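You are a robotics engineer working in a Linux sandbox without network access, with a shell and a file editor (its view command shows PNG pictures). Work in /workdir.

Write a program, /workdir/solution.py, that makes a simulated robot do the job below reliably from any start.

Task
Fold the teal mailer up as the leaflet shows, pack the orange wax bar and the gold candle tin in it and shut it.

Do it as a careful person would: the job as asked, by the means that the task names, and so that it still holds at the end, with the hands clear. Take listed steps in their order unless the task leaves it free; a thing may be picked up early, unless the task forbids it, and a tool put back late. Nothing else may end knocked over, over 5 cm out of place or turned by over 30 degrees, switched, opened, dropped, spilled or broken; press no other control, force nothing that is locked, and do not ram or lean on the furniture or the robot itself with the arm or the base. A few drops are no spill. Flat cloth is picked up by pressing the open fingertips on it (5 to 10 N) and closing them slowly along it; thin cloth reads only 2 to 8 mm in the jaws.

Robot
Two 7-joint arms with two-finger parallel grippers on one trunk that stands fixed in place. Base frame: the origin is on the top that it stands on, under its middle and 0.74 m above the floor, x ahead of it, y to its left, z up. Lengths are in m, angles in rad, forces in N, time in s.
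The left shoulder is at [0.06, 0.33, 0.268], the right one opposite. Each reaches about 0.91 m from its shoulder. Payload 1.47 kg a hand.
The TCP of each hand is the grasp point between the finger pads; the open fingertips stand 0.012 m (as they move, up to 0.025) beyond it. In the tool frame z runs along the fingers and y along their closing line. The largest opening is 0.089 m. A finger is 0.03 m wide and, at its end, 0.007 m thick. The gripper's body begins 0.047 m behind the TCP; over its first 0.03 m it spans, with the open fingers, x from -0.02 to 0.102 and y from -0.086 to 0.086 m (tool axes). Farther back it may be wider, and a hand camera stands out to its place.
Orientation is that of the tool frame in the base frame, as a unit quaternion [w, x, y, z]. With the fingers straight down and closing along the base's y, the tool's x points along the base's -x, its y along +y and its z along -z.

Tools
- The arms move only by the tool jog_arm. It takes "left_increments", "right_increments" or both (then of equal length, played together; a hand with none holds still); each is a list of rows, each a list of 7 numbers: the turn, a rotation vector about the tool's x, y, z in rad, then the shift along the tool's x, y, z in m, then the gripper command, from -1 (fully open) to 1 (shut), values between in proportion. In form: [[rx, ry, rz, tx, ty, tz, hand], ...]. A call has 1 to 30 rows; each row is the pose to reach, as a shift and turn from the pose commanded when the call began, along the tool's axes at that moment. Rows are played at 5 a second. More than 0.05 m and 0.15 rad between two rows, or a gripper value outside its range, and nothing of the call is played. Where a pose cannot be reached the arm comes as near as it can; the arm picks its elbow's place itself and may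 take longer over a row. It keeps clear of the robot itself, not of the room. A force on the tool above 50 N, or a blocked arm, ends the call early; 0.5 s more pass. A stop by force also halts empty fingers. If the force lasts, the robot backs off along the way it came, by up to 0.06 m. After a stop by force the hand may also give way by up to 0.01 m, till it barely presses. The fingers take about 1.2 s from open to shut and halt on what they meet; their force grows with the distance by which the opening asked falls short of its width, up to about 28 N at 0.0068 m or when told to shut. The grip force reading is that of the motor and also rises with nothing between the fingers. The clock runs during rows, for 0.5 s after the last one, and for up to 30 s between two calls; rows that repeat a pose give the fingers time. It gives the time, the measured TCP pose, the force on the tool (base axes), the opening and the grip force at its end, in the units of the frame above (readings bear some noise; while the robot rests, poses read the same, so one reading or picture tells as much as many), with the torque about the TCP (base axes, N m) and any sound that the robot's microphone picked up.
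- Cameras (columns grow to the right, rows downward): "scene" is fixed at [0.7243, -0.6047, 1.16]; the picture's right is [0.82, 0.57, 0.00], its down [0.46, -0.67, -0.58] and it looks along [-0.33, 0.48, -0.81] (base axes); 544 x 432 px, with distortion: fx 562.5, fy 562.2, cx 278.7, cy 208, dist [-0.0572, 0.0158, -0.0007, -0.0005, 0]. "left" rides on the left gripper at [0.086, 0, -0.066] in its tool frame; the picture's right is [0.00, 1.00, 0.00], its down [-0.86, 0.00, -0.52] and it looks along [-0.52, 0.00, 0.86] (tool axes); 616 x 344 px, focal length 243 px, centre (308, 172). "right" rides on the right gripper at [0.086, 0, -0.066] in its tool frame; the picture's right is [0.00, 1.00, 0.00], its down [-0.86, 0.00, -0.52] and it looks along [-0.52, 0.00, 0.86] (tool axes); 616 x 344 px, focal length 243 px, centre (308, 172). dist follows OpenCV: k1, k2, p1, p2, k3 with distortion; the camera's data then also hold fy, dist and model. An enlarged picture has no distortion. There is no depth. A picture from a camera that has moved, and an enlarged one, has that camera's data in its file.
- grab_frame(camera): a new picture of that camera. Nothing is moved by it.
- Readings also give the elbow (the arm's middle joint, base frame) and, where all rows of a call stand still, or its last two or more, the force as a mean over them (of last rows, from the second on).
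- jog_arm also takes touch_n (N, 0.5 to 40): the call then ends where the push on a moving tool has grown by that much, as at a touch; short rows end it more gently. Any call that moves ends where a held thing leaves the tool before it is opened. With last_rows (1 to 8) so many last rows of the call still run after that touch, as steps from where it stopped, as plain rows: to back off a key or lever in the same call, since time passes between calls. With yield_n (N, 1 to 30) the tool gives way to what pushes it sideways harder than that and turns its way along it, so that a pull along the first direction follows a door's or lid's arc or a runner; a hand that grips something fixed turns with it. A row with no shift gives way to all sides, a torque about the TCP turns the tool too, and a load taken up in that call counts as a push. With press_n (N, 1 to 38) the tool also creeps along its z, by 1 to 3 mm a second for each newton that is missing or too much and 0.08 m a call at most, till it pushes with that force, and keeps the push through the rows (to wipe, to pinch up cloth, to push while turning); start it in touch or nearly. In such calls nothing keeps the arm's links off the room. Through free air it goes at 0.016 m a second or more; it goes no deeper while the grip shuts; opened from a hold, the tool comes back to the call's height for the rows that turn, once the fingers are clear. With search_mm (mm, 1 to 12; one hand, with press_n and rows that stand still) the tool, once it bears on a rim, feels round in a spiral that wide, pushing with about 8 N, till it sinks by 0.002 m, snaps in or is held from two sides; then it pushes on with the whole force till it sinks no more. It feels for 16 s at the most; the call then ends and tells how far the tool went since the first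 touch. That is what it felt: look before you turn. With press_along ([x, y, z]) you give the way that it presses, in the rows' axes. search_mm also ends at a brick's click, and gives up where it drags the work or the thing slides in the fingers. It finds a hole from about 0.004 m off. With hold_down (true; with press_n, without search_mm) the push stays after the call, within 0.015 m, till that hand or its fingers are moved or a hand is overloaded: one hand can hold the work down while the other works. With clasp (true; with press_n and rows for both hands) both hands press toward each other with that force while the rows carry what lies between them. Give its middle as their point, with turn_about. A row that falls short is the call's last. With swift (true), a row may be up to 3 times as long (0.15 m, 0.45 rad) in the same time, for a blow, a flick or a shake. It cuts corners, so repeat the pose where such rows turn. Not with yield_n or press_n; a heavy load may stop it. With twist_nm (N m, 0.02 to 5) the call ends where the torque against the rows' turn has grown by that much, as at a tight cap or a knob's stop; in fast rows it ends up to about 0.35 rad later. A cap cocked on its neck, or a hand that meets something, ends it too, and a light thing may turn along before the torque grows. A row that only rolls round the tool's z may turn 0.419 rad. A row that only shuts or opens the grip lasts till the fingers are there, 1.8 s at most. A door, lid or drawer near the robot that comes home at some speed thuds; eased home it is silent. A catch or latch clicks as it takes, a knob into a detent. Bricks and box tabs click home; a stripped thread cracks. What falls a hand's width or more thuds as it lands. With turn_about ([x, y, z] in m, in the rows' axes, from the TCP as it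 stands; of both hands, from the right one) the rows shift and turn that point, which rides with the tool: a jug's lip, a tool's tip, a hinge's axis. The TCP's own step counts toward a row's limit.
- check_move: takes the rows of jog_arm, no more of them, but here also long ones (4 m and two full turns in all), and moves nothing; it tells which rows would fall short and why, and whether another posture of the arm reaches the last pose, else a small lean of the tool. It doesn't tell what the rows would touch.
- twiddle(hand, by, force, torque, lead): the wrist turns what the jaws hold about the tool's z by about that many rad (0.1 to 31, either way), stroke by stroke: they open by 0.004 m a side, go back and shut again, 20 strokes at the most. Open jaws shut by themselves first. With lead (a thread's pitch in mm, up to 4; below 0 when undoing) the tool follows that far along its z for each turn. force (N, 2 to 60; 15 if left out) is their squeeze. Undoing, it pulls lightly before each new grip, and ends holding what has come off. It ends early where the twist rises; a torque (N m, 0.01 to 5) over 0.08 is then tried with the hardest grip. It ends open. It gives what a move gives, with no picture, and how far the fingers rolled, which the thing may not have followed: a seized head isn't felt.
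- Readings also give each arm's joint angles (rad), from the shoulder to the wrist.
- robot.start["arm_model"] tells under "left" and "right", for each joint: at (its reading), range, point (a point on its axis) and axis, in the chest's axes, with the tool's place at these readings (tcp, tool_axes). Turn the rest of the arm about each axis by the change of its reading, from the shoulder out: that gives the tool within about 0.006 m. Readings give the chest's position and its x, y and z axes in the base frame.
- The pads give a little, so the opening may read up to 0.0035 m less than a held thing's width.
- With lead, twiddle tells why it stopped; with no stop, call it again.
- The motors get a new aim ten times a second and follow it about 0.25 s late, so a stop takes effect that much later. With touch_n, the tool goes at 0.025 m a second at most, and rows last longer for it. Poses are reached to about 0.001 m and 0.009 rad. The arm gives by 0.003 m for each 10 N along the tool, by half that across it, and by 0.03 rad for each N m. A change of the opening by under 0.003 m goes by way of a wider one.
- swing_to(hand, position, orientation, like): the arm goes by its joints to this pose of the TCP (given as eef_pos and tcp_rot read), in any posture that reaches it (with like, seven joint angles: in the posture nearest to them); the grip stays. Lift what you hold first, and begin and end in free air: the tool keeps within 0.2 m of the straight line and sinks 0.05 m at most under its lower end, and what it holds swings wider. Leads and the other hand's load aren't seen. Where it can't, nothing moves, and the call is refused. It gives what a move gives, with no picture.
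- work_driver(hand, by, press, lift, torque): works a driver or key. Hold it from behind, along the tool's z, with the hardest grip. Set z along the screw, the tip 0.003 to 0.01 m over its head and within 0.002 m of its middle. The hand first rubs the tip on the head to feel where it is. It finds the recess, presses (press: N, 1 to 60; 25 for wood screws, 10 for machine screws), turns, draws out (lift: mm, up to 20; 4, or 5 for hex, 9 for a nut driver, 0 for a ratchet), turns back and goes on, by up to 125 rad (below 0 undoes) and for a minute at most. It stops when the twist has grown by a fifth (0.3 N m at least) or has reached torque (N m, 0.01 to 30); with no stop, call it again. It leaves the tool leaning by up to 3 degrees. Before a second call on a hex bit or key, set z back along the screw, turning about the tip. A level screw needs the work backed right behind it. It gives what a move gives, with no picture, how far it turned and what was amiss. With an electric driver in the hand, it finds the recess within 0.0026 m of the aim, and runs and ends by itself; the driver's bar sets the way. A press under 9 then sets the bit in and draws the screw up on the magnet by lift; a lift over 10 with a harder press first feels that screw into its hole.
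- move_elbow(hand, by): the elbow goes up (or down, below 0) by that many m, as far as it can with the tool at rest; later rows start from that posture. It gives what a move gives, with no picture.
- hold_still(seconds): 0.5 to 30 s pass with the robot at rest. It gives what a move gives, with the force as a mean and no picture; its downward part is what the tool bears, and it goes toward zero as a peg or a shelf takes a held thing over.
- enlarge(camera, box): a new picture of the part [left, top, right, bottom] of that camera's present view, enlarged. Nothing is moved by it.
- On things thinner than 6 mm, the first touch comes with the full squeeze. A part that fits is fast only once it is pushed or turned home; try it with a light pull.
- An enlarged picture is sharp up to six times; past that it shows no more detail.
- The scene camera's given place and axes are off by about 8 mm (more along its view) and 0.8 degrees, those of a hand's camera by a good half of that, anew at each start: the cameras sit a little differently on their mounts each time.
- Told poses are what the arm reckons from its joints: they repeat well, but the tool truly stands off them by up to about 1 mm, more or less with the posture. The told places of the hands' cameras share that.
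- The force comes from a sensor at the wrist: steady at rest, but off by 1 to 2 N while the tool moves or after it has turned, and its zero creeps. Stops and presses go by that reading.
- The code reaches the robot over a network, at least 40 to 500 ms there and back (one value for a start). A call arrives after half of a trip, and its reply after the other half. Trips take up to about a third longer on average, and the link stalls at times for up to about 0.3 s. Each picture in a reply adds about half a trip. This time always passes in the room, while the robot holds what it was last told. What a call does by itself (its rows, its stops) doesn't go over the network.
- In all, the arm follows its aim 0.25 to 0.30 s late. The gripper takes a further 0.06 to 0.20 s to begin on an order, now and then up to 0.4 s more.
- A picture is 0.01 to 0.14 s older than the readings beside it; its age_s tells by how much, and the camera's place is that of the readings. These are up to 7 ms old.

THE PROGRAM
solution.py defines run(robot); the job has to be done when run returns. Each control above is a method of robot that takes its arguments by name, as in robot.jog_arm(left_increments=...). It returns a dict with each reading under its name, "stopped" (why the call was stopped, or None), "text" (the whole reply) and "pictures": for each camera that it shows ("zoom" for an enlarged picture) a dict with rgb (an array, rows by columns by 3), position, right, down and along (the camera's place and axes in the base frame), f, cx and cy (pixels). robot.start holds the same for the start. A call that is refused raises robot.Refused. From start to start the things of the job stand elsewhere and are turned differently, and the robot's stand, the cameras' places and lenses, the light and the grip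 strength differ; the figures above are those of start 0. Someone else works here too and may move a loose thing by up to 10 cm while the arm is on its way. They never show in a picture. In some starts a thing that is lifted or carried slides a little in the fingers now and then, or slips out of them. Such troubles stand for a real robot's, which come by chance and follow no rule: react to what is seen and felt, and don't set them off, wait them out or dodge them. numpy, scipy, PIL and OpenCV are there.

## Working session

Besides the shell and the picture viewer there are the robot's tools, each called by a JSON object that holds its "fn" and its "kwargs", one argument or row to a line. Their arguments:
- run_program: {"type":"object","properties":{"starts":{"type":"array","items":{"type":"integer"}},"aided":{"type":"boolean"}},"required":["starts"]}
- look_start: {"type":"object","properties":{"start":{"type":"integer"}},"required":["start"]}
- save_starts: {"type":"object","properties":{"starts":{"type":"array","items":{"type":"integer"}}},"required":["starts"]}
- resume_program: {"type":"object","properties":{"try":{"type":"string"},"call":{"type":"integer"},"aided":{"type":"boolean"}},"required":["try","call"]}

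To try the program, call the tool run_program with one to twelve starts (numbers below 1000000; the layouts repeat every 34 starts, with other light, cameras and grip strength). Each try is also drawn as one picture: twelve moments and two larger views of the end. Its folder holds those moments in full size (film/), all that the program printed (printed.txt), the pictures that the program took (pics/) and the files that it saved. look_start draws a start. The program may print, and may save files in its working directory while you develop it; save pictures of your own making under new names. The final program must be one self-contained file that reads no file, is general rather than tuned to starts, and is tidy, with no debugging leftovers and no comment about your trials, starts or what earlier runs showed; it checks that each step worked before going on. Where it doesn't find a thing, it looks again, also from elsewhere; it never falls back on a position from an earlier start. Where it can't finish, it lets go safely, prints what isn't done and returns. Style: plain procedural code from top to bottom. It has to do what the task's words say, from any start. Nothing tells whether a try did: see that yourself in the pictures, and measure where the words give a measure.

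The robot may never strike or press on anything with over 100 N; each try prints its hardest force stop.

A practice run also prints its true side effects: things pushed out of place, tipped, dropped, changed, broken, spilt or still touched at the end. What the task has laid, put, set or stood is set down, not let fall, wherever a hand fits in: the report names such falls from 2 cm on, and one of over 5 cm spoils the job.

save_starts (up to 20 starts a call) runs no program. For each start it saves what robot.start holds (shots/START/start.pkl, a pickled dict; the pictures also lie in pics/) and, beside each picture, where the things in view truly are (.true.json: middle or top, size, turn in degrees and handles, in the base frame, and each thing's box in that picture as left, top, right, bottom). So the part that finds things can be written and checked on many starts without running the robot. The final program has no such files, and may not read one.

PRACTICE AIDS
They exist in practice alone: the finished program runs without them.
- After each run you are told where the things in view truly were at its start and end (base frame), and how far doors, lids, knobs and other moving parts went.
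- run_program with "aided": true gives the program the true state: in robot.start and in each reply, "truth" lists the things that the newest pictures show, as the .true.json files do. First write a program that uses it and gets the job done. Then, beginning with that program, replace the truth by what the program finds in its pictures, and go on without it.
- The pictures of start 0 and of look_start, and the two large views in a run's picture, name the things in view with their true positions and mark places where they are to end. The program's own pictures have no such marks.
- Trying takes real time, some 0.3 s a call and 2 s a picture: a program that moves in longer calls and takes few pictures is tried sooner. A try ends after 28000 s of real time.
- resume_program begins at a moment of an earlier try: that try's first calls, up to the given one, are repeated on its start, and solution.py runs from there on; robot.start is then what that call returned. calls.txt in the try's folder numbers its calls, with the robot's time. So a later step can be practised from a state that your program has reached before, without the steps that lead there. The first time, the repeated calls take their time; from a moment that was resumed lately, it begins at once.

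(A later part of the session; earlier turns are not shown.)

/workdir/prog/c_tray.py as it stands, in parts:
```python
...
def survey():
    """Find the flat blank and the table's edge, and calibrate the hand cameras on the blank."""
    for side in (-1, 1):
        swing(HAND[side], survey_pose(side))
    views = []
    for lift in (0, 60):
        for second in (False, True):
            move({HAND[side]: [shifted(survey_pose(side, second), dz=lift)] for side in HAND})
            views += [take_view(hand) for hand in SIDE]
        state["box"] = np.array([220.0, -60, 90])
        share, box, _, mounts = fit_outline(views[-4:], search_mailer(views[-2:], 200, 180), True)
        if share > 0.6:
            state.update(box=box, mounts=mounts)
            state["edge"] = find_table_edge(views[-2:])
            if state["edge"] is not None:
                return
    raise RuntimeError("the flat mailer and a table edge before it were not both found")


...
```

```bash
cd /workdir && sed -n 5,22p runs/008_start5/say.txt | cut -c1-200; echo; for r in 010 011 012 013 014; do echo "## $r"; sed -n '/^def run/,$p' runs/${r}_start5/solution.py | cut -c1-190 | tail -n +3 | head -12; done
```

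```text
5 13.3  l e(-0.7 -0.2 5.4) g70.8 Fl(2.5 3.9 12.9) Fr(2.8 -1.2 -0.6) |  M247,-39,2 86  
outer0
6 15.6  r e(0.9 -0.7 -0.1) Fl(2.5 3.9 12.9) Fr(3.7 -1.6 -0.3) |  M247,-39,2 86  
7 17.9  r e(-0.3 -0.6 -0.2) Fl(2.8 3.8 12.7) Fr(4.1 -1.2 -0.9) |  M247,-39,2 86  
8 19.2  r e(-0.5 0.2 -0.1) Fl(2.6 4.0 12.4) Fr(3.8 -1.4 -0.9) |  M247,-39,2 86  
9 20.1  r e(-0.5 0.2 0.0) Fl(2.6 3.8 12.7) Fr(4.0 -1.1 -0.7) |  M247,-39,2 86  
10 21.0  r e(-0.8 0.1 -0.2) Fl(2.7 3.7 12.8) Fr(1.5 -0.7 -0.1) |  M247,-39,2 86  
11 21.9  r e(-1.6 0.0 -0.1) Fl(2.5 3.8 12.6) Fr(0.1 -0.4 0.1) |  M247,-39,2 86  
12 23.0  r e(-1.2 -0.1 -0.4) Fl(2.7 3.8 12.7) Fr(-0.5 -0.9 -0.6) |  M247,-39,2 86  
13 24.2  r e(-1.2 0.1 -0.1) Fl(2.3 3.9 12.5) Fr(-0.5 -0.4 -1.2) | lo=1 lt=1 li=1 M247,-39,2 86  
14 25.5  r e(-1.0 -0.0 -0.6) Fl(2.7 3.8 12.6) Fr(0.2 -0.9 -0.9) | lo=2 lt=2 li=2 M248,-39,2 86  
15 27.4  r e(-0.7 -0.0 -0.4) Fl(2.4 4.0 12.4) Fr(-0.7 -1.4 -0.7) | lo=4 lt=5 li=5 M248,-39,2 86  
18 29.3  r e(0.2 0.6 -0.2) Fl(2.6 3.9 12.6) Fr(4.0 -1.5 -0.3) | li=1 M248,-39,2 86  
pad
19 30.5  r e(0.8 0.5 -0.2) Fl(2.7 3.7 12.6) Fr(4.0 -1.0 -0.6) | li=1 M248,-39,2 86  
20 32.8  r e(-0.0 0.6 -0.3) Fl(2.9 3.6 12.7) Fr(4.1 -1.4 -0.6) | li=1 M248,-39,2 86  
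21 33.9  r e(0.3 -0.1 -0.2) Fl(3.0 3.8 12.5) Fr(3.8 -1.3 -0.6) | li=1 M248,-40,2 86  
22 34.9  r e(-0.6 0.1 -0.2) Fl(3.0 3.5 12.5) Fr(3.7 -1.3 -0.6) | li=1 M248,-40,2 86  

## 010
    for name,R,gap,x,y,z0,d in (('side',O(-90),0,-15,0,-0.3,2.5),('side4',O(-90),0,-15,0,-0.3,4.5),('outer',O(-180),0,0,-7,-0.3,3),('pad',O(-180,0,-6),0.05,0,25,0.5,3)):
        say(name, R[:,1]@D(0,1,0))
        if R[:,1]@D(0,1,0)>0: y=-y
        def edge(a,r=62.5-d): return at(W(-50,-56.5-r*cos(a),z0+r*sin(a)),R,gap,x,y)
        go('right',at(W(-50,-130,20),R,gap,x,y))
        go('right',at(W(-50,-124,z0+0.5),R,gap,x,y),edge(0),speed=0.02)
        for a in (1,2,4,8,15): go('right',edge(a),speed=0.02)
        go('right',at(W(-50,-130,20),R,gap,x,y))
## 011
    go('left',tip(W(115,0,25),O(-90,0,-20),0.08),tip(W(75,10,15),O(0,12),0.07))
    go('left',at(W(80,10,-7),O(0,12),0.07,15),speed=0.03)
    R=O(-180,0,-8); gap=0.03; y=-15; z0=0.5
    def edge(a,r=58): return at(W(-45,-56.5-r*cos(a),z0+r*sin(a)),O(-180,0,-8-a),gap,0,y)
    go('right',at(W(-45,-130,20),R,gap,0,y))
    go('right',at(W(-45,-124,z0+0.5),R,gap,0,y),edge(0),speed=0.02)
    for a in (4,8,12,16,20,25): go('right',edge(a),speed=0.02)
    if ang('F')<15: return
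    go('right',edge(28,52),speed=0.02)
    def push(a,r=50): return at(W(-45,-56.5-r*cos(a)-1.5*sin(a),1.5+r*sin(a)-1.5*cos(a)),O(-180,0,-30 if a<120 else -30),0.089,0,-44.5)
    p=at(W(-45,-56.5-52*cos(28),z0+52*sin(28)),O(-180,0,-36),gap,0,y)
    go('right',at(W(-45,-125,20),O(-180,0,-36),gap,0,y),speed=0.02)
## 012
    go('left',tip(W(115,0,25),O(-90,0,-20),0.08),at(W(80,10,12),O(0,12),0.07,15))
    go('left',at(W(80,10,-5),O(0,12),0.07,15),speed=0.03)
    true_box()
    R=O(-180,0,-8); gap=0.03; y=-15; z0=0.7
    def edge(a,r=62): return at(W(-45,-56.5-r*cos(a),z0+r*sin(a)),O(-180,0,-8-a),gap,0,y)
    go('right',at(W(-45,-130,20),R,gap,0,y))
    go('right',at(W(-45,-124,z0+0.5),R,gap,0,y),edge(0),speed=0.02)
    p=lambda: dict(press_n=6,press_along=list(S['right'][1].T@D(0,1,0)))
    play({'right':[S['right']]*5},**p())
    off=S['right'][0]-edge(0)[0]
    sh=lambda q:(q[0]+off,q[1],q[2])
    play({'right':[sh(edge(a)) for a in (0,0,1,2,4,6,8,10,12,14,16,19,22,25)]},**p())
## 013
    for name,R,gap,x,y,z0 in (('outer',O(-180),0,0,7,-0.4),('outerlean',O(-180,0,8),0,0,7,-0.6),('pad',O(-180,0,-2.5),0.089,0,-44.5,0),('corner',O(-135),0,-15,7,-0.4)):
        say(name); true_box()
        def edge(a,r=62.5): return at(W(-45,-56.5-r*cos(a),z0+r*sin(a)),R,gap,x,y)
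        go('right',at(W(-45,-130,20),R,gap,x,y),*[at(W(-45,-130,20),R,gap,x,y)]*4)
        go('right',at(W(-45,-124,z0+0.5),R,gap,x,y),edge(0,60),speed=0.02)
        play({'right':[S['right']]*6},press_n=6,press_along=list(S['right'][1].T@D(0,1,0)))
        d=(S['right'][0]-edge(0)[0])@D(0,1,0)*1000+2.5; say(d)
        for a in (2,5,8,11,15): go('right',edge(a,62.5-d),speed=0.02)
        if ang('F')>12:
            for a in (20,30): go('right',edge(a,62.5-d),speed=0.02)
            return
        go('right',at(W(-45,-130,20),R,gap,x,y))
## 014
    R=O(-180); gap=0; x=0; y=7; z0=-0.4
    def edge(a,r=62.5): return at(W(-45,-56.5-r*cos(a)+1.5*sin(a),z0+1.5+r*sin(a)-1.5*cos(a)),R,gap,x,y)
    for top in (30,50):
        go('right',at(W(-45,-130,20),R,gap,x,y),*[at(W(-45,-130,20),R,gap,x,y)]*4); true_box()
        go('right',at(W(-45,-124,z0+0.5),R,gap,x,y),edge(0,59),speed=0.02)
        play({'right':[edge(a,59) for a in [2]+list(range(5,top+1,5))]})
        go('right',edge(top,75),speed=0.05)
        if ang('F')>9: break
    else: return
    Q=O(-180,0,-20)
    def push(a,r=48): return at(W(-45,-56.5-r*cos(a)-1.5*sin(a),max(5.5,1.5+r*sin(a)-1.5*cos(a))),Q,0,0,7)
    go('right',at(W(-45,-135,20),Q,0,0,7),at(W(-45,-130,5.5),Q,0,0,7))
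```

```bash
cd /workdir && for r in 010 011 012 013 014 015 016 017; do echo "## $r: $(grep -o '^[a-z][a-z0-9]*$\| F=[-0-9]*' runs/${r}_start5/say.txt | tr -d '\n' | sed 's/ F=/ /g' | cut -c1-260)"; done; sed -n '/^outer$/,/^pad/p' runs/013_start5/say.txt | cut -c1-130 | head -24; sed -n '/^def run/,$p' runs/015_start5/solution.py | cut -c1-190 | tail -n +5 | head -12
```

```text
## 010:  1 2 3 6 1 1 2 4 7 1 1 1 1 1 1 1 2 2 1 1 1 1
## 011: 
## 012: 
## 013: outer 1 2 4 7 9outerlean 2 4 6 9pad 2 4 6 9 12corner 1 3 6 8
## 014: 
## 015:  1
## 016:  1 5 10
## 017:  7 16 2 2 2
outer
1 26.5  r e(0.2 -0.1 0.2) Fl(3.5 4.1 18.2) Fr(3.1 -0.7 -0.4) |  M248,-40,2 86  
2 29.0  r e(0.4 -1.9 1.2) Fl(3.8 4.5 19.1) Fr(1.7 -4.9 -0.4) | F=1 M248,-40,2 86  
3 30.9  r e(-0.1 -1.2 0.8) Fl(3.6 4.8 19.3) Fr(0.8 -7.4 -0.3) |  M247,-40,2 86  
3.819202501234609
4 31.8  r e(-0.4 -2.3 0.8) Fl(3.4 4.9 19.4) Fr(-0.5 -9.0 -0.7) | F=2 M247,-40,2 86  
5 32.7  r e(-0.8 -1.6 0.0) Fl(3.4 5.0 19.4) Fr(-0.4 -9.2 -1.5) | F=4 M247,-40,2 86  
6 33.6  r e(-1.2 -1.1 0.2) Fl(3.2 5.2 19.2) Fr(-0.6 -9.3 -1.5) | F=7 M246,-40,2 85  
7 34.5  r e(-0.9 -0.9 -0.7) Fl(2.9 5.1 19.2) Fr(-1.0 -8.5 -2.2) | F=9 M246,-40,2 85  
8 35.6  r e(0.1 2.6 -0.7) Fl(2.9 5.2 19.1) Fr(2.8 -0.8 -0.7) |  M246,-40,2 85  
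9 36.5  r e(0.8 2.9 -0.6) Fl(3.0 4.8 19.2) Fr(2.9 -0.6 -0.1) |  M246,-40,2 85  
outerlean
10 38.5  r e(0.0 2.3 -0.4) Fl(2.7 5.0 19.0) Fr(3.1 -0.7 -0.3) |  M246,-40,2 85  
11 40.8  r e(-0.3 -2.4 0.3) Fl(2.6 5.2 18.6) Fr(0.4 -9.0 -0.4) |  M246,-41,2 85  
12 42.7  r e(-0.4 -2.7 0.3) Fl(2.8 5.1 18.9) Fr(0.9 -6.0 0.6) |  M246,-41,2 85  
2.307406425187994
13 43.6  r e(-0.9 -1.5 0.3) Fl(2.7 5.2 18.7) Fr(0.3 -8.9 -0.4) | F=2 M246,-41,2 85  
14 44.5  r e(-0.9 -1.1 0.1) Fl(2.6 5.0 18.5) Fr(-0.5 -9.2 -1.3) | F=4 M246,-41,2 85  
15 45.4  r e(-1.5 -0.7 -0.9) Fl(2.7 5.0 18.6) Fr(-0.2 -9.1 -1.7) | F=6 M245,-41,2 85  
16 46.3  r e(-1.1 -0.6 -0.7) Fl(2.6 5.3 18.7) Fr(-0.4 -8.9 -1.7) | F=9 M245,-41,2 85  
17 47.5  r e(0.9 3.5 -0.6) Fl(2.6 5.4 18.8) Fr(3.2 -0.8 -0.6) |  M245,-41,2 85  
18 48.4  r e(0.3 3.0 -0.7) Fl(2.5 5.3 18.9) Fr(3.2 -0.7 -0.8) |  M245,-41,2 85  
pad
    def E(a,r,u=-45): return W(u,-56.5-r*cos(a)-1.5*sin(a),1.5+r*sin(a)-1.5*cos(a))
    # corner A: tool x=-15 (toward +u); corner B: tool x=+15
    A=lambda p,R: at(p,R,0,-15,7)
    R=Rr(7,0,0)
    go('right',A(W(-30,-130,20),R),*[A(W(-30,-130,20),R)]*4); true_box()
    go('right',A(W(-30,-124,0.2),R),A(E(-0.4,58.5,-30),R),speed=0.02)
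    play({'right':[A(E(a,58.5,-30),Rr(7,-a*1.8,0)) for a in (1.5,3,4.5,6)]})
    play({'right':[at(E(6,58.5,-45),Rr(0,-10.8,0),0,0,7,-2.8),at(E(6,58.5,-60),Rr(-7,-10.8,0),0,15,7,-5.6)]})
    def B(a,r,lean,s=5.6,k=1): return at(E(a,r,-60),Rr(-7*k,-10.8*k,lean),0,15,7,-s)
    for a,l in ((9,8),(11,16),(13,24),(16,32),(20,35)): go('right',B(a,59,l))
    if ang('F')<15: return
    def push(a):
```

```bash
cd /workdir && python - <<'E'
import sys; sys.path.insert(0,'tools'); from ed import *
rep("        if share > 0.6:\n","        if share > 0.6 and abs(box[2] - 90) < 50:\n")
rep('raise RuntimeError("the flat mailer and a table edge before it were not both found")','raise RuntimeError("no flat mailer is seen with its front wall toward a free table edge ahead")')
E
tools/mk 12
```

```text
(no output)
```

{"fn": "run_program", "kwargs": {
  "starts": [18,115,116,117,119,121,124,125,126,127,130,131],
  "aided": true
}}

```text
start 18: the program ran to its end; ended at 86 s after 65 calls; force stops 0; side effects: none; picture: runs/069_start18/film.png
truly, at the start (base frame, m): teal mailer middle [0.134, 0.065, 0.002], turned -101.0 degrees; orange wax bar middle [0.194, -0.212, 0.009], turned -125.0 degrees; teal mailer inside top [0.138, 0.064, 0.003], turned -101.0 degrees; gold candle tin middle [0.185, -0.38, 0.01], turned -60.0 degrees; leaflet middle [0.523, -0.025, 0.133], turned -89.0 degrees; teal mailer tuck flap middle [0.386, 0.015, 0.002], turned to -0.0 degrees (shut 90.0, open 0.0); teal mailer lid middle [0.305, 0.031, 0.002], turned to -0.0 degrees (shut 90.0, open 0.0); teal mailer right lid wing middle [0.284, -0.077, 0.002], turned to 0.0 degrees (shut 90.0, open 0.0); teal mailer left lid wing middle [0.327, 0.139, 0.002], turned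 to 0.0 degrees (shut 90.0, open 0.0); teal mailer right inner wall middle [0.095, -0.13, 0.002], turned to 0.0 degrees (shut 90.0, open 0.0); teal mailer right back ear middle [0.196, -0.069, 0.002], turned to 0.0 degrees (shut 90.0, open 0.0); teal mailer right wall top middle [0.102, -0.096, 0.002], turned to 0.0 degrees (shut 90.0, open 0.0); teal mailer back wall middle [0.221, 0.048, 0.002], turned to -0.0 degrees (shut 90.0, open 0.0); teal mailer right outer wall middle [0.109, -0.062, 0.002], turned to -0.0 degrees (shut 90.0, open 0.0); teal mailer left back ear middle [0.243, 0.166, 0.002], turned to 0.0 degrees (shut 90.0, open 0.0)
truly, at the end (base frame, m): teal mailer middle [0.134, 0.065, 0.002], turned -101.0 degrees; orange wax bar middle [0.194, -0.212, 0.009], turned -125.0 degrees; teal mailer inside top [0.138, 0.064, 0.003], turned -101.0 degrees; gold candle tin middle [0.185, -0.38, 0.01], turned -60.0 degrees; teal mailer lid middle [0.305, 0.031, 0.002], turned to -0.0 degrees (shut 90.0, open 0.0); teal mailer back wall middle [0.221, 0.048, 0.002], turned to -0.0 degrees (shut 90.0, open 0.0); teal mailer left lid wing middle [0.327, 0.139, 0.002], turned to 0.0 degrees (shut 90.0, open 0.0); teal mailer left back ear middle [0.243, 0.166, 0.002], turned to 0.0 degrees (shut 90.0, open 0.0); teal mailer tuck flap middle [0.386, 0.015, 0.002], turned to -0.0 degrees (shut 90.0, open 0.0); leaflet middle [0.523, -0.025, 0.133], turned -89.0 degrees; teal mailer right lid wing middle [0.284, -0.077, 0.002], turned to 0.0 degrees (shut 90.0, open 0.0); teal mailer left outer wall middle [0.16, 0.193, 0.002], turned to 0.0 degrees (shut 90.0, open 0.0); teal mailer right back ear middle [0.196, -0.069, 0.002], turned to 0.0 degrees (shut 90.0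, open 0.0); teal mailer left wall top middle [0.166, 0.227, 0.002], turned to 0.0 degrees (shut 90.0, open 0.0); teal mailer right inner wall middle [0.095, -0.13, 0.002], turned to 0.0 degrees (shut 90.0, open 0.0); teal mailer left inner wall middle [0.173, 0.261, 0.002], turned to 0.0 degrees (shut 90.0, open 0.0)
truly, parts that move: teal mailer tuck flap turns from 90 (shut) to 0 (open) degrees: -0 at the start, -0 to -0 on the way, -0 at the end; teal mailer lid turns from 90 (shut) to 0 (open) degrees: -0 at the start, -0 to -0 on the way, -0 at the end; teal mailer right lid wing turns from 90 (shut) to 0 (open) degrees: 0 at the start, 0 to 0 on the way, 0 at the end; teal mailer left lid wing turns from 90 (shut) to 0 (open) degrees: 0 at the start, 0 to 0 on the way, 0 at the end; teal mailer right inner wall turns from 90 (shut) to 0 (open) degrees: 0 at the start, 0 to 0 on the way, 0 at the end; teal mailer right back ear turns from 90 (shut) to 0 (open) degrees: 0 at the start, 0 to 0 on the way, 0 at the end; teal mailer right wall top turns from 90 (shut) to 0 (open) degrees: 0 at the start, 0 to 0 on the way, 0 at the end; teal mailer back wall turns from 90 (shut) to 0 (open) degrees: -0 at the start, -0 to -0 on the way, -0 at the end
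Trouble in finding the mailer: no flat mailer is seen with its front wall toward a free table edge ahead
Trouble in finding the mailer: no flat mailer is seen with its front wall toward a free table edge ahead
Trouble in finding the mailer: no flat mailer is seen with its front wall toward a free table edge ahead

start 115: the program ran to its end; ended at 553 s after 313 calls; force stops 0; side effects: none; picture: runs/069_start115/film.png
truly, at the start (base frame, m): teal mailer middle [0.182, -0.13, 0.002], turned 60.0 degrees; orange wax bar middle [0.078, 0.227, 0.009], turned -34.0 degrees; teal mailer inside top [0.179, -0.128, 0.003], turned 60.0 degrees; gold candle tin middle [0.229, 0.197, 0.01], turned 6.0 degrees; teal mailer right front ear middle [0.317, -0.07, 0.002], turned to -0.0 degrees (shut 90.0, open 0.0); teal mailer front wall middle [0.258, -0.174, 0.002], turned to 0.0 degrees (shut 90.0, open 0.0); teal mailer right inner wall middle [0.282, 0.042, 0.002], turned to 0.0 degrees (shut 90.0, open 0.0); teal mailer right wall top middle [0.265, 0.013, 0.002], turned to 0.0 degrees (shut 90.0, open 0.0); teal mailer left front ear middle [0.197, -0.277, 0.002], turned to -0.0 degrees (shut 90.0, open 0.0); teal mailer right outer wall middle [0.247, -0.018, 0.002], turned to -0.0 degrees (shut 90.0, open 0.0); teal mailer left outer wall middle [0.117, -0.243, 0.002], turned to 0.0 degrees (shut 90.0, open 0.0); teal mailer back wall middle [0.106, -0.086, 0.002], turned to -0.0 degrees (shut 90.0, open 0.0); teal mailer left wall top middle [0.1, -0.273, 0.002], turned to 0.0 degrees (shut 90.0, open 0.0)
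truly, at the end (base frame, m): teal mailer right wall top middle [0.266, 0.061, 0.064], turned to 92.8 degrees (shut 90.0, open 0.0); teal mailer left wall top middle [0.252, -0.129, 0.064], turned to 92.8 degrees (shut 90.0, open 0.0); teal mailer right outer wall middle [0.266, 0.064, 0.033], turned to 89.6 degrees (shut 90.0, open 0.0); teal mailer right lid wing middle [0.264, 0.053, 0.039], turned to 89.0 degrees (shut 90.0, open 0.0); teal mailer right inner wall middle [0.265, 0.057, 0.033], turned to 86.6 degrees (shut 90.0, open 0.0); teal mailer left outer wall middle [0.251, -0.133, 0.033], turned to 89.6 degrees (shut 90.0, open 0.0); teal mailer left lid wing middle [0.251, -0.121, 0.039], turned to 90.0 degrees (shut 90.0, open 0.0); teal mailer left inner wall middle [0.252, -0.126, 0.033], turned to 86.6 degrees (shut 90.0, open 0.0); teal mailer lid middle [0.258, -0.034, 0.062], turned to 91.2 degrees (shut 90.0, open 0.0); teal mailer front wall middle [0.315, -0.039, 0.033], turned to 89.1 degrees (shut 90.0, open 0.0); teal mailer tuck flap middle [0.312, -0.038, 0.032], turned to 88.4 degrees (shut 90.0, open 0.0); teal mailer back wall middle [0.203, -0.03, 0.033], turned to 91.2 degrees (shut 90.0, open 0.0); thumb nut middle [0.193, -0.515, 0.008], turned -90.0 degrees; vent pipe middle [0.108, -0.522, 0.039], turned -90.0 degrees; pipe rack middle [0.108, -0.55, 0.01], turned 90.0 degrees; vent pipe middle [0.108, -0.578, 0.039], turned -90.0 degrees
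truly, parts that move: teal mailer right front ear turns from 90 (shut) to 0 (open) degrees: -0 at the start, -16.1 to 151.3 on the way, 89.5 at the end; teal mailer front wall turns from 90 (shut) to 0 (open) degrees: 0 at the start, 0 to 142.3 on the way, 89.1 at the end; teal mailer right inner wall turns from 90 (shut) to 0 (open) degrees: 0 at the start, 0 to 109.4 on the way, 86.6 at the end; teal mailer right wall top turns from 90 (shut) to 0 (open) degrees: 0 at the start, 0 to 98.8 on the way, 92.8 at the end; teal mailer left front ear turns from 90 (shut) to 0 (open) degrees: -0 at the start, -16.1 to 151.5 on the way, 89.5 at the end; teal mailer right outer wall turns from 90 (shut) to 0 (open) degrees: -0 at the start, -0.1 to 90.5 on the way, 89.6 at the end; teal mailer left outer wall turns from 90 (shut) to 0 (open) degrees: 0 at the start, 0 to 90.4 on the way, 89.6 at the end; teal mailer back wall turns from 90 (shut) to 0 (open) degrees: -0 at the start, -1.2 to 147.6 on the way, 91.2 at the end

start 116: the program ran to its end; ended at 656 s after 326 calls; force stops 0; side effects: none; picture: runs/069_start116/film.png
truly, at the start (base frame, m): teal mailer middle [0.183, -0.141, 0.002], turned 102.0 degrees; orange wax bar middle [0.199, 0.263, 0.009], turned 49.0 degrees; teal mailer inside top [0.179, -0.142, 0.003], turned 102.0 degrees; gold candle tin middle [0.305, 0.139, 0.01], turned 160.0 degrees; teal mailer left front ear middle [0.293, -0.24, 0.002], turned to -0.0 degrees (shut 90.0, open 0.0); teal mailer front wall middle [0.269, -0.123, 0.002], turned to 0.0 degrees (shut 90.0, open 0.0); teal mailer right front ear middle [0.242, -0.006, 0.002], turned to -0.0 degrees (shut 90.0, open 0.0); teal mailer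 left outer wall middle [0.211, -0.268, 0.002], turned to 0.0 degrees (shut 90.0, open 0.0); teal mailer left wall top middle [0.218, -0.303, 0.002], turned to 0.0 degrees (shut 90.0, open 0.0); teal mailer left inner wall middle [0.225, -0.336, 0.002], turned to 0.0 degrees (shut 90.0, open 0.0); teal mailer right inner wall middle [0.141, 0.053, 0.002], turned to 0.0 degrees (shut 90.0, open 0.0); teal mailer right wall top middle [0.148, 0.02, 0.002], turned to 0.0 degrees (shut 90.0, open 0.0); teal mailer right outer wall middle [0.156, -0.014, 0.002], turned to -0.0 degrees (shut 90.0, open 0.0); teal mailer left back ear middle [0.124, -0.277, 0.002], turned to 0.0 degrees (shut 90.0, open 0.0)
truly, at the end (base frame, m): teal mailer right wall top middle [0.301, 0.057, 0.064], turned to 91.3 degrees (shut 90.0, open 0.0); teal mailer left wall top middle [0.294, -0.133, 0.064], turned to 92.9 degrees (shut 90.0, open 0.0); teal mailer right outer wall middle [0.302, 0.06, 0.033], turned to 89.6 degrees (shut 90.0, open 0.0); teal mailer left outer wall middle [0.294, -0.137, 0.033], turned to 89.6 degrees (shut 90.0, open 0.0); teal mailer right lid wing middle [0.3, 0.049, 0.039], turned to 89.0 degrees (shut 90.0, open 0.0); teal mailer left lid wing middle [0.294, -0.125, 0.039], turned to 90.3 degrees (shut 90.0, open 0.0); teal mailer right inner wall middle [0.301, 0.053, 0.033], turned to 88.1 degrees (shut 90.0, open 0.0); teal mailer left inner wall middle [0.295, -0.13, 0.033], turned to 86.5 degrees (shut 90.0, open 0.0); teal mailer lid middle [0.298, -0.038, 0.062], turned to 91.2 degrees (shut 90.0, open 0.0); teal mailer front wall middle [0.355, -0.04, 0.033], turned to 89.1 degrees (shut 90.0, open 0.0); teal mailer tuck flap middle [0.352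, -0.04, 0.032], turned to 88.4 degrees (shut 90.0, open 0.0); teal mailer back wall middle [0.242, -0.036, 0.033], turned to 91.2 degrees (shut 90.0, open 0.0); thumb nut middle [0.243, -0.515, 0.008], turned -90.0 degrees; vent pipe middle [0.158, -0.522, 0.039], turned -90.0 degrees; pipe rack middle [0.158, -0.55, 0.01], turned 90.0 degrees; vent pipe middle [0.158, -0.578, 0.039], turned -90.0 degrees
truly, parts that move: teal mailer left front ear turns from 90 (shut) to 0 (open) degrees: -0 at the start, -8.6 to 148.2 on the way, 89.5 at the end; teal mailer front wall turns from 90 (shut) to 0 (open) degrees: 0 at the start, 0 to 139.1 on the way, 89.1 at the end; teal mailer right front ear turns from 90 (shut) to 0 (open) degrees: -0 at the start, -8.6 to 150.6 on the way, 89.5 at the end; teal mailer left outer wall turns from 90 (shut) to 0 (open) degrees: 0 at the start, 0 to 90.3 on the way, 89.6 at the end; teal mailer left wall top turns from 90 (shut) to 0 (open) degrees: 0 at the start, 0 to 97.7 on the way, 92.9 at the end; teal mailer left inner wall turns from 90 (shut) to 0 (open) degrees: 0 at the start, 0 to 109.4 on the way, 86.5 at the end; teal mailer right inner wall turns from 90 (shut) to 0 (open) degrees: 0 at the start, 0 to 108.4 on the way, 88.1 at the end; teal mailer right wall top turns from 90 (shut) to 0 (open) degrees: 0 at the start, 0 to 97.5 on the way, 91.3 at the end

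start 117: the program ran to its end; ended at 607 s after 305 calls; force stops 0; side effects: none; picture: runs/069_start117/film.png
truly, at the start (base frame, m): teal mailer middle [0.287, -0.12, 0.002], turned 108.0 degrees; orange wax bar middle [0.075, 0.148, 0.009], turned -159.0 degrees; teal mailer inside top [0.283, -0.121, 0.003], turned 108.0 degrees; gold candle tin middle [0.297, 0.297, 0.01], turned 71.0 degrees; teal mailer front wall middle [0.371, -0.093, 0.002], turned to 0.0 degrees (shut 90.0, open 0.0); teal mailer left front ear middle [0.406, -0.208, 0.002], turned to -0.0 degrees (shut 90.0, open 0.0); teal mailer right front ear middle [0.333, 0.021, 0.002], turned to -0.0 degrees (shut 90.0, open 0.0); teal mailer left outer wall middle [0.327, -0.244, 0.002], turned to 0.0 degrees (shut 90.0, open 0.0); teal mailer left wall top middle [0.337, -0.277, 0.002], turned to 0.0 degrees (shut 90.0, open 0.0); teal mailer left inner wall middle [0.348, -0.31, 0.002], turned to 0.0 degrees (shut 90.0, open 0.0); teal mailer right outer wall middle [0.248, 0.004, 0.002], turned to -0.0 degrees (shut 90.0, open 0.0); teal mailer back wall middle [0.203, -0.147, 0.002], turned to -0.0 degrees (shut 90.0, open 0.0); teal mailer right wall top middle [0.237, 0.037, 0.002], turned to 0.0 degrees (shut 90.0, open 0.0); teal mailer left back ear middle [0.241, -0.261, 0.002], turned to 0.0 degrees (shut 90.0, open 0.0); teal mailer right inner wall middle [0.227, 0.07, 0.002], turned to 0.0 degrees (shut 90.0, open 0.0); teal mailer right back ear middle [0.168, -0.032, 0.002], turned to 0.0 degrees (shut 90.0, open 0.0)
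truly, at the end (base frame, m): teal mailer right wall top middle [0.35, 0.056, 0.064], turned to 92.5 degrees (shut 90.0, open 0.0); teal mailer left wall top middle [0.34, -0.134, 0.064], turned to 91.9 degrees (shut 90.0, open 0.0); teal mailer right outer wall middle [0.35, 0.059, 0.033], turned to 89.6 degrees (shut 90.0, open 0.0); teal mailer right lid wing middle [0.348, 0.048, 0.039], turned to 89.0 degrees (shut 90.0, open 0.0); teal mailer right inner wall middle [0.349, 0.052, 0.033], turned to 86.8 degrees (shut 90.0, open 0.0); teal mailer left outer wall middle [0.34, -0.137, 0.033], turned to 89.6 degrees (shut 90.0, open 0.0); teal mailer left lid wing middle [0.34, -0.126, 0.039], turned to 89.0 degrees (shut 90.0, open 0.0); teal mailer left inner wall middle [0.341, -0.13, 0.033], turned to 87.4 degrees (shut 90.0, open 0.0); teal mailer lid middle [0.345, -0.039, 0.062], turned to 91.2 degrees (shut 90.0, open 0.0); teal mailer front wall middle [0.402, -0.042, 0.033], turned to 89.1 degrees (shut 90.0, open 0.0); teal mailer back wall middle [0.289, -0.036, 0.033], turned to 91.2 degrees (shut 90.0, open 0.0); thumb nut middle [0.293, -0.515, 0.008], turned -90.0 degrees; vent pipe middle [0.208, -0.522, 0.039], turned -90.0 degrees; pipe rack middle [0.208, -0.55, 0.01], turned 90.0 degrees; vent pipe middle [0.208, -0.578, 0.039], turned -90.0 degrees
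truly, parts that move: teal mailer front wall turns from 90 (shut) to 0 (open) degrees: 0 at the start, 0 to 140.3 on the way, 89.1 at the end; teal mailer left front ear turns from 90 (shut) to 0 (open) degrees: -0 at the start, -11.1 to 150.1 on the way, 89.5 at the end; teal mailer right front ear turns from 90 (shut) to 0 (open) degrees: -0 at the start, -11.1 to 149 on the way, 89.5 at the end; teal mailer left outer wall turns from 90 (shut) to 0 (open) degrees: 0 at the start, 0 to 90.4 on the way, 89.6 at the end; teal mailer left wall top turns from 90 (shut) to 0 (open) degrees: 0 at the start, 0 to 97.2 on the way, 91.9 at the end; teal mailer left inner wall turns from 90 (shut) to 0 (open) degrees: 0 at the start, 0 to 109.5 on the way, 87.4 at the end; teal mailer right outer wall turns from 90 (shut) to 0 (open) degrees: -0 at the start, -0.1 to 90.4 on the way, 89.6 at the end; teal mailer back wall turns from 90 (shut) to 0 (open) degrees: -0 at the start, -1.3 to 148.3 on the way, 91.2 at the end

start 119: the program ran to its end; ended at 573 s after 298 calls; force stops 0; side effects: none; picture: runs/069_start119/film.png
truly, at the start (base frame, m): teal mailer middle [0.291, -0.129, 0.002], turned 93.0 degrees; teal mailer inside top [0.287, -0.129, 0.003], turned 93.0 degrees; gold candle tin middle [0.177, 0.261, 0.01], turned 143.0 degrees; teal mailer front wall middle [0.379, -0.125, 0.002], turned to 0.0 degrees (shut 90.0, open 0.0); teal mailer left front ear middle [0.383, -0.245, 0.002], turned to -0.0 degrees (shut 90.0, open 0.0); teal mailer left outer wall middle [0.297, -0.259, 0.002], turned to 0.0 degrees (shut 90.0, open 0.0); teal mailer right inner wall middle [0.282, 0.07, 0.002], turned to 0.0 degrees (shut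 90.0, open 0.0); teal mailer left wall top middle [0.299, -0.294, 0.002], turned to 0.0 degrees (shut 90.0, open 0.0); teal mailer right front ear middle [0.372, -0.005, 0.002], turned to -0.0 degrees (shut 90.0, open 0.0); teal mailer right wall top middle [0.284, 0.036, 0.002], turned to 0.0 degrees (shut 90.0, open 0.0); teal mailer left inner wall middle [0.3, -0.328, 0.002], turned to 0.0 degrees (shut 90.0, open 0.0); teal mailer right outer wall middle [0.285, 0.001, 0.002], turned to -0.0 degrees (shut 90.0, open 0.0); teal mailer left back ear middle [0.21, -0.253, 0.002], turned to 0.0 degrees (shut 90.0, open 0.0); teal mailer back wall middle [0.203, -0.133, 0.002], turned to -0.0 degrees (shut 90.0, open 0.0); teal mailer right back ear middle [0.199, -0.013, 0.002], turned to 0.0 degrees (shut 90.0, open 0.0); teal mailer left lid wing middle [0.121, -0.247, 0.002], turned to 0.0 degrees (shut 90.0, open 0.0)
truly, at the end (base frame, m): teal mailer right wall top middle [0.352, 0.061, 0.064], turned to 92.5 degrees (shut 90.0, open 0.0); teal mailer left wall top middle [0.35, -0.13, 0.064], turned to 92.3 degrees (shut 90.0, open 0.0); teal mailer right outer wall middle [0.352, 0.064, 0.033], turned to 89.6 degrees (shut 90.0, open 0.0); teal mailer right lid wing middle [0.351, 0.052, 0.039], turned to 91.5 degrees (shut 90.0, open 0.0); teal mailer right inner wall middle [0.352, 0.057, 0.033], turned to 86.8 degrees (shut 90.0, open 0.0); teal mailer left outer wall middle [0.35, -0.133, 0.033], turned to 89.6 degrees (shut 90.0, open 0.0); teal mailer left lid wing middle [0.35, -0.122, 0.039], turned to 89.0 degrees (shut 90.0, open 0.0); teal mailer left inner wall middle [0.35, -0.126, 0.033], turned to 87.1 degrees (shut 90.0, open 0.0); teal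 mailer lid middle [0.351, -0.034, 0.062], turned to 91.2 degrees (shut 90.0, open 0.0); teal mailer front wall middle [0.408, -0.035, 0.033], turned to 89.1 degrees (shut 90.0, open 0.0); teal mailer tuck flap middle [0.405, -0.035, 0.032], turned to 88.4 degrees (shut 90.0, open 0.0); teal mailer back wall middle [0.295, -0.034, 0.033], turned to 91.2 degrees (shut 90.0, open 0.0); thumb nut middle [0.293, -0.515, 0.008], turned -90.0 degrees; vent pipe middle [0.208, -0.522, 0.039], turned -90.0 degrees; pipe rack middle [0.208, -0.55, 0.01], turned 90.0 degrees; vent pipe middle [0.208, -0.578, 0.039], turned -90.0 degrees
truly, parts that move: teal mailer front wall turns from 90 (shut) to 0 (open) degrees: 0 at the start, 0 to 144.5 on the way, 89.1 at the end; teal mailer left front ear turns from 90 (shut) to 0 (open) degrees: -0 at the start, -21.8 to 147.5 on the way, 89.5 at the end; teal mailer left outer wall turns from 90 (shut) to 0 (open) degrees: 0 at the start, 0 to 90.4 on the way, 89.6 at the end; teal mailer right inner wall turns from 90 (shut) to 0 (open) degrees: 0 at the start, 0 to 109 on the way, 86.8 at the end; teal mailer left wall top turns from 90 (shut) to 0 (open) degrees: 0 at the start, 0 to 99.1 on the way, 92.3 at the end; teal mailer right front ear turns from 90 (shut) to 0 (open) degrees: -0 at the start, -21.8 to 150.9 on the way, 89.5 at the end; teal mailer right wall top turns from 90 (shut) to 0 (open) degrees: 0 at the start, 0 to 98.2 on the way, 92.5 at the end; teal mailer left inner wall turns from 90 (shut) to 0 (open) degrees: 0 at the start, 0 to 109.8 on the way, 87.1 at the end

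start 121: the program ran to its end; ended at 550 s after 319 calls; force stops 0; side effects: none; picture: runs/069_start121/film.png
truly, at the start (base frame, m): teal mailer middle [0.12, -0.143, 0.002], turned 86.0 degrees; orange wax bar middle [0.078, 0.135, 0.009], turned -4.0 degrees; teal mailer inside top [0.116, -0.142, 0.003], turned 86.0 degrees; gold candle tin middle [0.173, 0.179, 0.01], turned -96.0 degrees; teal mailer front wall middle [0.207, -0.15, 0.002], turned to 0.0 degrees (shut 90.0, open 0.0); teal mailer right front ear middle [0.215, -0.03, 0.002], turned to -0.0 degrees (shut 90.0, open 0.0); teal mailer left front ear middle [0.197, -0.269, 0.002], turned to -0.0 degrees (shut 90.0, open 0.0); teal mailer right inner wall middle [0.135, 0.056, 0.002], turned to 0.0 degrees (shut 90.0, open 0.0); teal mailer right wall top middle [0.133, 0.022, 0.002], turned to 0.0 degrees (shut 90.0, open 0.0); teal mailer right outer wall middle [0.13, -0.013, 0.002], turned to -0.0 degrees (shut 90.0, open 0.0); teal mailer left outer wall middle [0.109, -0.272, 0.002], turned to 0.0 degrees (shut 90.0, open 0.0)
truly, at the end (base frame, m): teal mailer right wall top middle [0.246, 0.058, 0.064], turned to 92.5 degrees (shut 90.0, open 0.0); teal mailer left wall top middle [0.243, -0.132, 0.064], turned to 92.7 degrees (shut 90.0, open 0.0); teal mailer right outer wall middle [0.246, 0.062, 0.033], turned to 89.6 degrees (shut 90.0, open 0.0); teal mailer right lid wing middle [0.245, 0.05, 0.039], turned to 90.2 degrees (shut 90.0, open 0.0); teal mailer right inner wall middle [0.246, 0.055, 0.033], turned to 86.9 degrees (shut 90.0, open 0.0); teal mailer left outer wall middle [0.243, -0.135, 0.033], turned to 89.6 degrees (shut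 90.0, open 0.0); teal mailer left lid wing middle [0.242, -0.124, 0.039], turned to 90.0 degrees (shut 90.0, open 0.0); teal mailer left inner wall middle [0.243, -0.128, 0.033], turned to 86.7 degrees (shut 90.0, open 0.0); teal mailer lid middle [0.244, -0.037, 0.062], turned to 91.2 degrees (shut 90.0, open 0.0); teal mailer front wall middle [0.302, -0.038, 0.033], turned to 89.1 degrees (shut 90.0, open 0.0); teal mailer tuck flap middle [0.299, -0.038, 0.032], turned to 88.4 degrees (shut 90.0, open 0.0); teal mailer back wall middle [0.189, -0.036, 0.033], turned to 91.2 degrees (shut 90.0, open 0.0); thumb nut middle [0.193, -0.515, 0.008], turned -90.0 degrees; vent pipe middle [0.108, -0.522, 0.039], turned -90.0 degrees; pipe rack middle [0.108, -0.55, 0.01], turned 90.0 degrees; vent pipe middle [0.108, -0.578, 0.039], turned -90.0 degrees
truly, parts that move: teal mailer front wall turns from 90 (shut) to 0 (open) degrees: 0 at the start, 0 to 142.9 on the way, 89.1 at the end; teal mailer right front ear turns from 90 (shut) to 0 (open) degrees: -0 at the start, -17.8 to 150.3 on the way, 89.5 at the end; teal mailer left front ear turns from 90 (shut) to 0 (open) degrees: -0 at the start, -17.8 to 148.4 on the way, 89.5 at the end; teal mailer right inner wall turns from 90 (shut) to 0 (open) degrees: 0 at the start, 0 to 109.2 on the way, 86.9 at the end; teal mailer right wall top turns from 90 (shut) to 0 (open) degrees: 0 at the start, 0 to 97.9 on the way, 92.5 at the end; teal mailer right outer wall turns from 90 (shut) to 0 (open) degrees: -0 at the start, -0.1 to 90.5 on the way, 89.6 at the end; teal mailer left outer wall turns from 90 (shut) to 0 (open) degrees: 0 at the start, 0 to 90.4 on the way, 89.6 at the end; teal mailer left wall top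 turns from 90 (shut) to 0 (open) degrees: 0 at the start, 0 to 97.9 on the way, 92.7 at the end

start 124: the program ran to its end; ended at 640 s after 309 calls; force stops 0; side effects: none; picture: runs/069_start124/film.png
truly, at the start (base frame, m): teal mailer middle [0.209, -0.142, 0.002], turned 77.0 degrees; orange wax bar middle [0.145, 0.141, 0.009], turned -72.0 degrees; teal mailer inside top [0.205, -0.141, 0.003], turned 77.0 degrees; gold candle tin middle [0.324, 0.323, 0.01], turned -133.0 degrees; teal mailer right front ear middle [0.32, -0.044, 0.002], turned to -0.0 degrees (shut 90.0, open 0.0); teal mailer front wall middle [0.295, -0.161, 0.002], turned to 0.0 degrees (shut 90.0, open 0.0); teal mailer right inner wall middle [0.253, 0.052, 0.002], turned to 0.0 degrees (shut 90.0, open 0.0); teal mailer right wall top middle [0.245, 0.019, 0.002], turned to 0.0 degrees (shut 90.0, open 0.0); teal mailer right outer wall middle [0.238, -0.015, 0.002], turned to -0.0 degrees (shut 90.0, open 0.0); teal mailer left front ear middle [0.267, -0.278, 0.002], turned to -0.0 degrees (shut 90.0, open 0.0); teal mailer right back ear middle [0.151, -0.006, 0.002], turned to 0.0 degrees (shut 90.0, open 0.0); teal mailer back wall middle [0.123, -0.123, 0.002], turned to -0.0 degrees (shut 90.0, open 0.0); teal mailer left outer wall middle [0.181, -0.269, 0.002], turned to 0.0 degrees (shut 90.0, open 0.0); teal mailer left wall top middle [0.173, -0.303, 0.002], turned to 0.0 degrees (shut 90.0, open 0.0); teal mailer left back ear middle [0.098, -0.24, 0.002], turned to 0.0 degrees (shut 90.0, open 0.0); teal mailer left inner wall middle [0.165, -0.336, 0.002], turned to 0.0 degrees (shut 90.0, open 0.0)
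truly, at the end (base frame, m): teal mailer right wall top middle [0.35, 0.056, 0.064], turned to 92.4 degrees (shut 90.0, open 0.0); teal mailer left wall top middle [0.345, -0.134, 0.064], turned to 92.8 degrees (shut 90.0, open 0.0); teal mailer right outer wall middle [0.35, 0.06, 0.033], turned to 89.6 degrees (shut 90.0, open 0.0); teal mailer right lid wing middle [0.349, 0.048, 0.039], turned to 89.7 degrees (shut 90.0, open 0.0); teal mailer left outer wall middle [0.344, -0.137, 0.033], turned to 89.6 degrees (shut 90.0, open 0.0); teal mailer right inner wall middle [0.35, 0.053, 0.033], turned to 87.0 degrees (shut 90.0, open 0.0); teal mailer left lid wing middle [0.344, -0.125, 0.039], turned to 90.5 degrees (shut 90.0, open 0.0); teal mailer left inner wall middle [0.345, -0.13, 0.033], turned to 86.6 degrees (shut 90.0, open 0.0); teal mailer lid middle [0.347, -0.039, 0.062], turned to 91.3 degrees (shut 90.0, open 0.0); teal mailer front wall middle [0.404, -0.04, 0.033], turned to 89.2 degrees (shut 90.0, open 0.0); teal mailer back wall middle [0.292, -0.037, 0.033], turned to 91.1 degrees (shut 90.0, open 0.0); thumb nut middle [0.293, -0.515, 0.008], turned -90.0 degrees; vent pipe middle [0.208, -0.522, 0.039], turned -90.0 degrees; pipe rack middle [0.208, -0.55, 0.01], turned 90.0 degrees; vent pipe middle [0.208, -0.578, 0.039], turned -90.0 degrees
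truly, parts that move: teal mailer right front ear turns from 90 (shut) to 0 (open) degrees: -0 at the start, -9.2 to 150.3 on the way, 89.5 at the end; teal mailer front wall turns from 90 (shut) to 0 (open) degrees: 0 at the start, 0 to 139.4 on the way, 89.2 at the end; teal mailer right inner wall turns from 90 (shut) to 0 (open) degrees: 0 at the start, 0 to 109 on the way, 87 at the end; teal mailer right wall top turns from 90 (shut) to 0 (open) degrees: 0 at the start, 0 to 98.9 on the way, 92.4 at the end; teal mailer right outer wall turns from 90 (shut) to 0 (open) degrees: -0 at the start, -0.1 to 90.4 on the way, 89.6 at the end; teal mailer left front ear turns from 90 (shut) to 0 (open) degrees: -0 at the start, -9.2 to 149.8 on the way, 89.5 at the end; teal mailer right back ear turns from 90 (shut) to 0 (open) degrees: 0 at the start, -34.5 to 154.6 on the way, 89.5 at the end; teal mailer back wall turns from 90 (shut) to 0 (open) degrees: -0 at the start, -1.3 to 149.8 on the way, 91.1 at the end

start 125: the program ran to its end; ended at 533 s after 325 calls; force stops 0; side effects: none; picture: runs/069_start125/film.png
truly, at the start (base frame, m): teal mailer middle [0.233, -0.142, 0.002], turned 118.0 degrees; orange wax bar middle [0.233, 0.194, 0.009], turned -3.0 degrees; teal mailer inside top [0.23, -0.144, 0.003], turned 118.0 degrees; teal mailer left front ear middle [0.366, -0.208, 0.002], turned to -0.0 degrees (shut 90.0, open 0.0); teal mailer front wall middle [0.311, -0.101, 0.002], turned to 0.0 degrees (shut 90.0, open 0.0); teal mailer left outer wall middle [0.294, -0.257, 0.002], turned to 0.0 degrees (shut 90.0, open 0.0); teal mailer left wall top middle [0.31, -0.288, 0.002], turned to 0.0 degrees (shut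 90.0, open 0.0); teal mailer left inner wall middle [0.326, -0.319, 0.002], turned to 0.0 degrees (shut 90.0, open 0.0); teal mailer left back ear middle [0.212, -0.289, 0.002], turned to 0.0 degrees (shut 90.0, open 0.0); teal mailer right front ear middle [0.254, 0.004, 0.002], turned to -0.0 degrees (shut 90.0, open 0.0); teal mailer back wall middle [0.155, -0.183, 0.002], turned to -0.0 degrees (shut 90.0, open 0.0); teal mailer right outer wall middle [0.173, -0.027, 0.002], turned to -0.0 degrees (shut 90.0, open 0.0); teal mailer right inner wall middle [0.14, 0.034, 0.002], turned to 0.0 degrees (shut 90.0, open 0.0); teal mailer right wall top middle [0.156, 0.004, 0.002], turned to 0.0 degrees (shut 90.0, open 0.0); teal mailer left lid wing middle [0.13, -0.321, 0.002], turned to 0.0 degrees (shut 90.0, open 0.0); teal mailer right back ear middle [0.101, -0.076, 0.002], turned to 0.0 degrees (shut 90.0, open 0.0)
truly, at the end (base frame, m): teal mailer right wall top middle [0.349, 0.056, 0.065], turned to 88.0 degrees (shut 90.0, open 0.0); teal mailer left wall top middle [0.34, -0.134, 0.065], turned to 89.5 degrees (shut 90.0, open 0.0); teal mailer right outer wall middle [0.349, 0.06, 0.033], turned to 89.6 degrees (shut 90.0, open 0.0); teal mailer right lid wing middle [0.347, 0.048, 0.039], turned to 89.1 degrees (shut 90.0, open 0.0); teal mailer right inner wall middle [0.348, 0.052, 0.034], turned to 91.3 degrees (shut 90.0, open 0.0); teal mailer left outer wall middle [0.34, -0.137, 0.033], turned to 89.6 degrees (shut 90.0, open 0.0); teal mailer left lid wing middle [0.34, -0.126, 0.039], turned to 89.2 degrees (shut 90.0, open 0.0); teal mailer left inner wall middle [0.34, -0.13, 0.034], turned to 89.9 degrees (shut 90.0, open 0.0);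 teal mailer lid middle [0.344, -0.039, 0.062], turned to 91.2 degrees (shut 90.0, open 0.0); teal mailer front wall middle [0.401, -0.041, 0.033], turned to 89.1 degrees (shut 90.0, open 0.0); teal mailer tuck flap middle [0.398, -0.041, 0.032], turned to 88.4 degrees (shut 90.0, open 0.0); teal mailer back wall middle [0.289, -0.036, 0.033], turned to 91.2 degrees (shut 90.0, open 0.0); thumb nut middle [0.293, -0.515, 0.008], turned -90.0 degrees; vent pipe middle [0.208, -0.522, 0.039], turned -90.0 degrees; pipe rack middle [0.208, -0.55, 0.01], turned 90.0 degrees; vent pipe middle [0.208, -0.578, 0.039], turned -90.0 degrees
truly, parts that move: teal mailer left front ear turns from 90 (shut) to 0 (open) degrees: -0 at the start, -10.5 to 150.5 on the way, 89.5 at the end; teal mailer front wall turns from 90 (shut) to 0 (open) degrees: 0 at the start, 0 to 140 on the way, 89.1 at the end; teal mailer left outer wall turns from 90 (shut) to 0 (open) degrees: 0 at the start, 0 to 90.4 on the way, 89.6 at the end; teal mailer left wall top turns from 90 (shut) to 0 (open) degrees: 0 at the start, 0 to 92.1 on the way, 89.5 at the end; teal mailer left inner wall turns from 90 (shut) to 0 (open) degrees: 0 at the start, 0 to 109.6 on the way, 89.9 at the end; teal mailer left back ear turns from 90 (shut) to 0 (open) degrees: 0 at the start, -27.8 to 143.8 on the way, 89.5 at the end; teal mailer right front ear turns from 90 (shut) to 0 (open) degrees: -0 at the start, -10.5 to 149.6 on the way, 89.5 at the end; teal mailer back wall turns from 90 (shut) to 0 (open) degrees: -0 at the start, -1.2 to 148.1 on the way, 91.2 at the end

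start 126: the program ran to its end; ended at 604 s after 326 calls; force stops 0; side effects: none; picture: runs/069_start126/film.png
truly, at the start (base frame, m): teal mailer middle [0.213, -0.022, 0.002], turned 66.0 degrees; orange wax bar middle [0.218, 0.345, 0.009], turned 177.0 degrees; teal mailer inside top [0.21, -0.02, 0.003], turned 66.0 degrees; gold candle tin middle [0.204, 0.224, 0.01], turned 43.0 degrees; teal mailer right front ear middle [0.341, 0.054, 0.002], turned to -0.0 degrees (shut 90.0, open 0.0); teal mailer front wall middle [0.294, -0.057, 0.002], turned to 0.0 degrees (shut 90.0, open 0.0); teal mailer right inner wall middle [0.293, 0.161, 0.002], turned to 0.0 degrees (shut 90.0, open 0.0); teal mailer right wall top middle [0.279, 0.129, 0.002], turned to 0.0 degrees (shut 90.0, open 0.0); teal mailer right outer wall middle [0.265, 0.097, 0.002], turned to -0.0 degrees (shut 90.0, open 0.0); teal mailer left front ear middle [0.245, -0.166, 0.002], turned to -0.0 degrees (shut 90.0, open 0.0)
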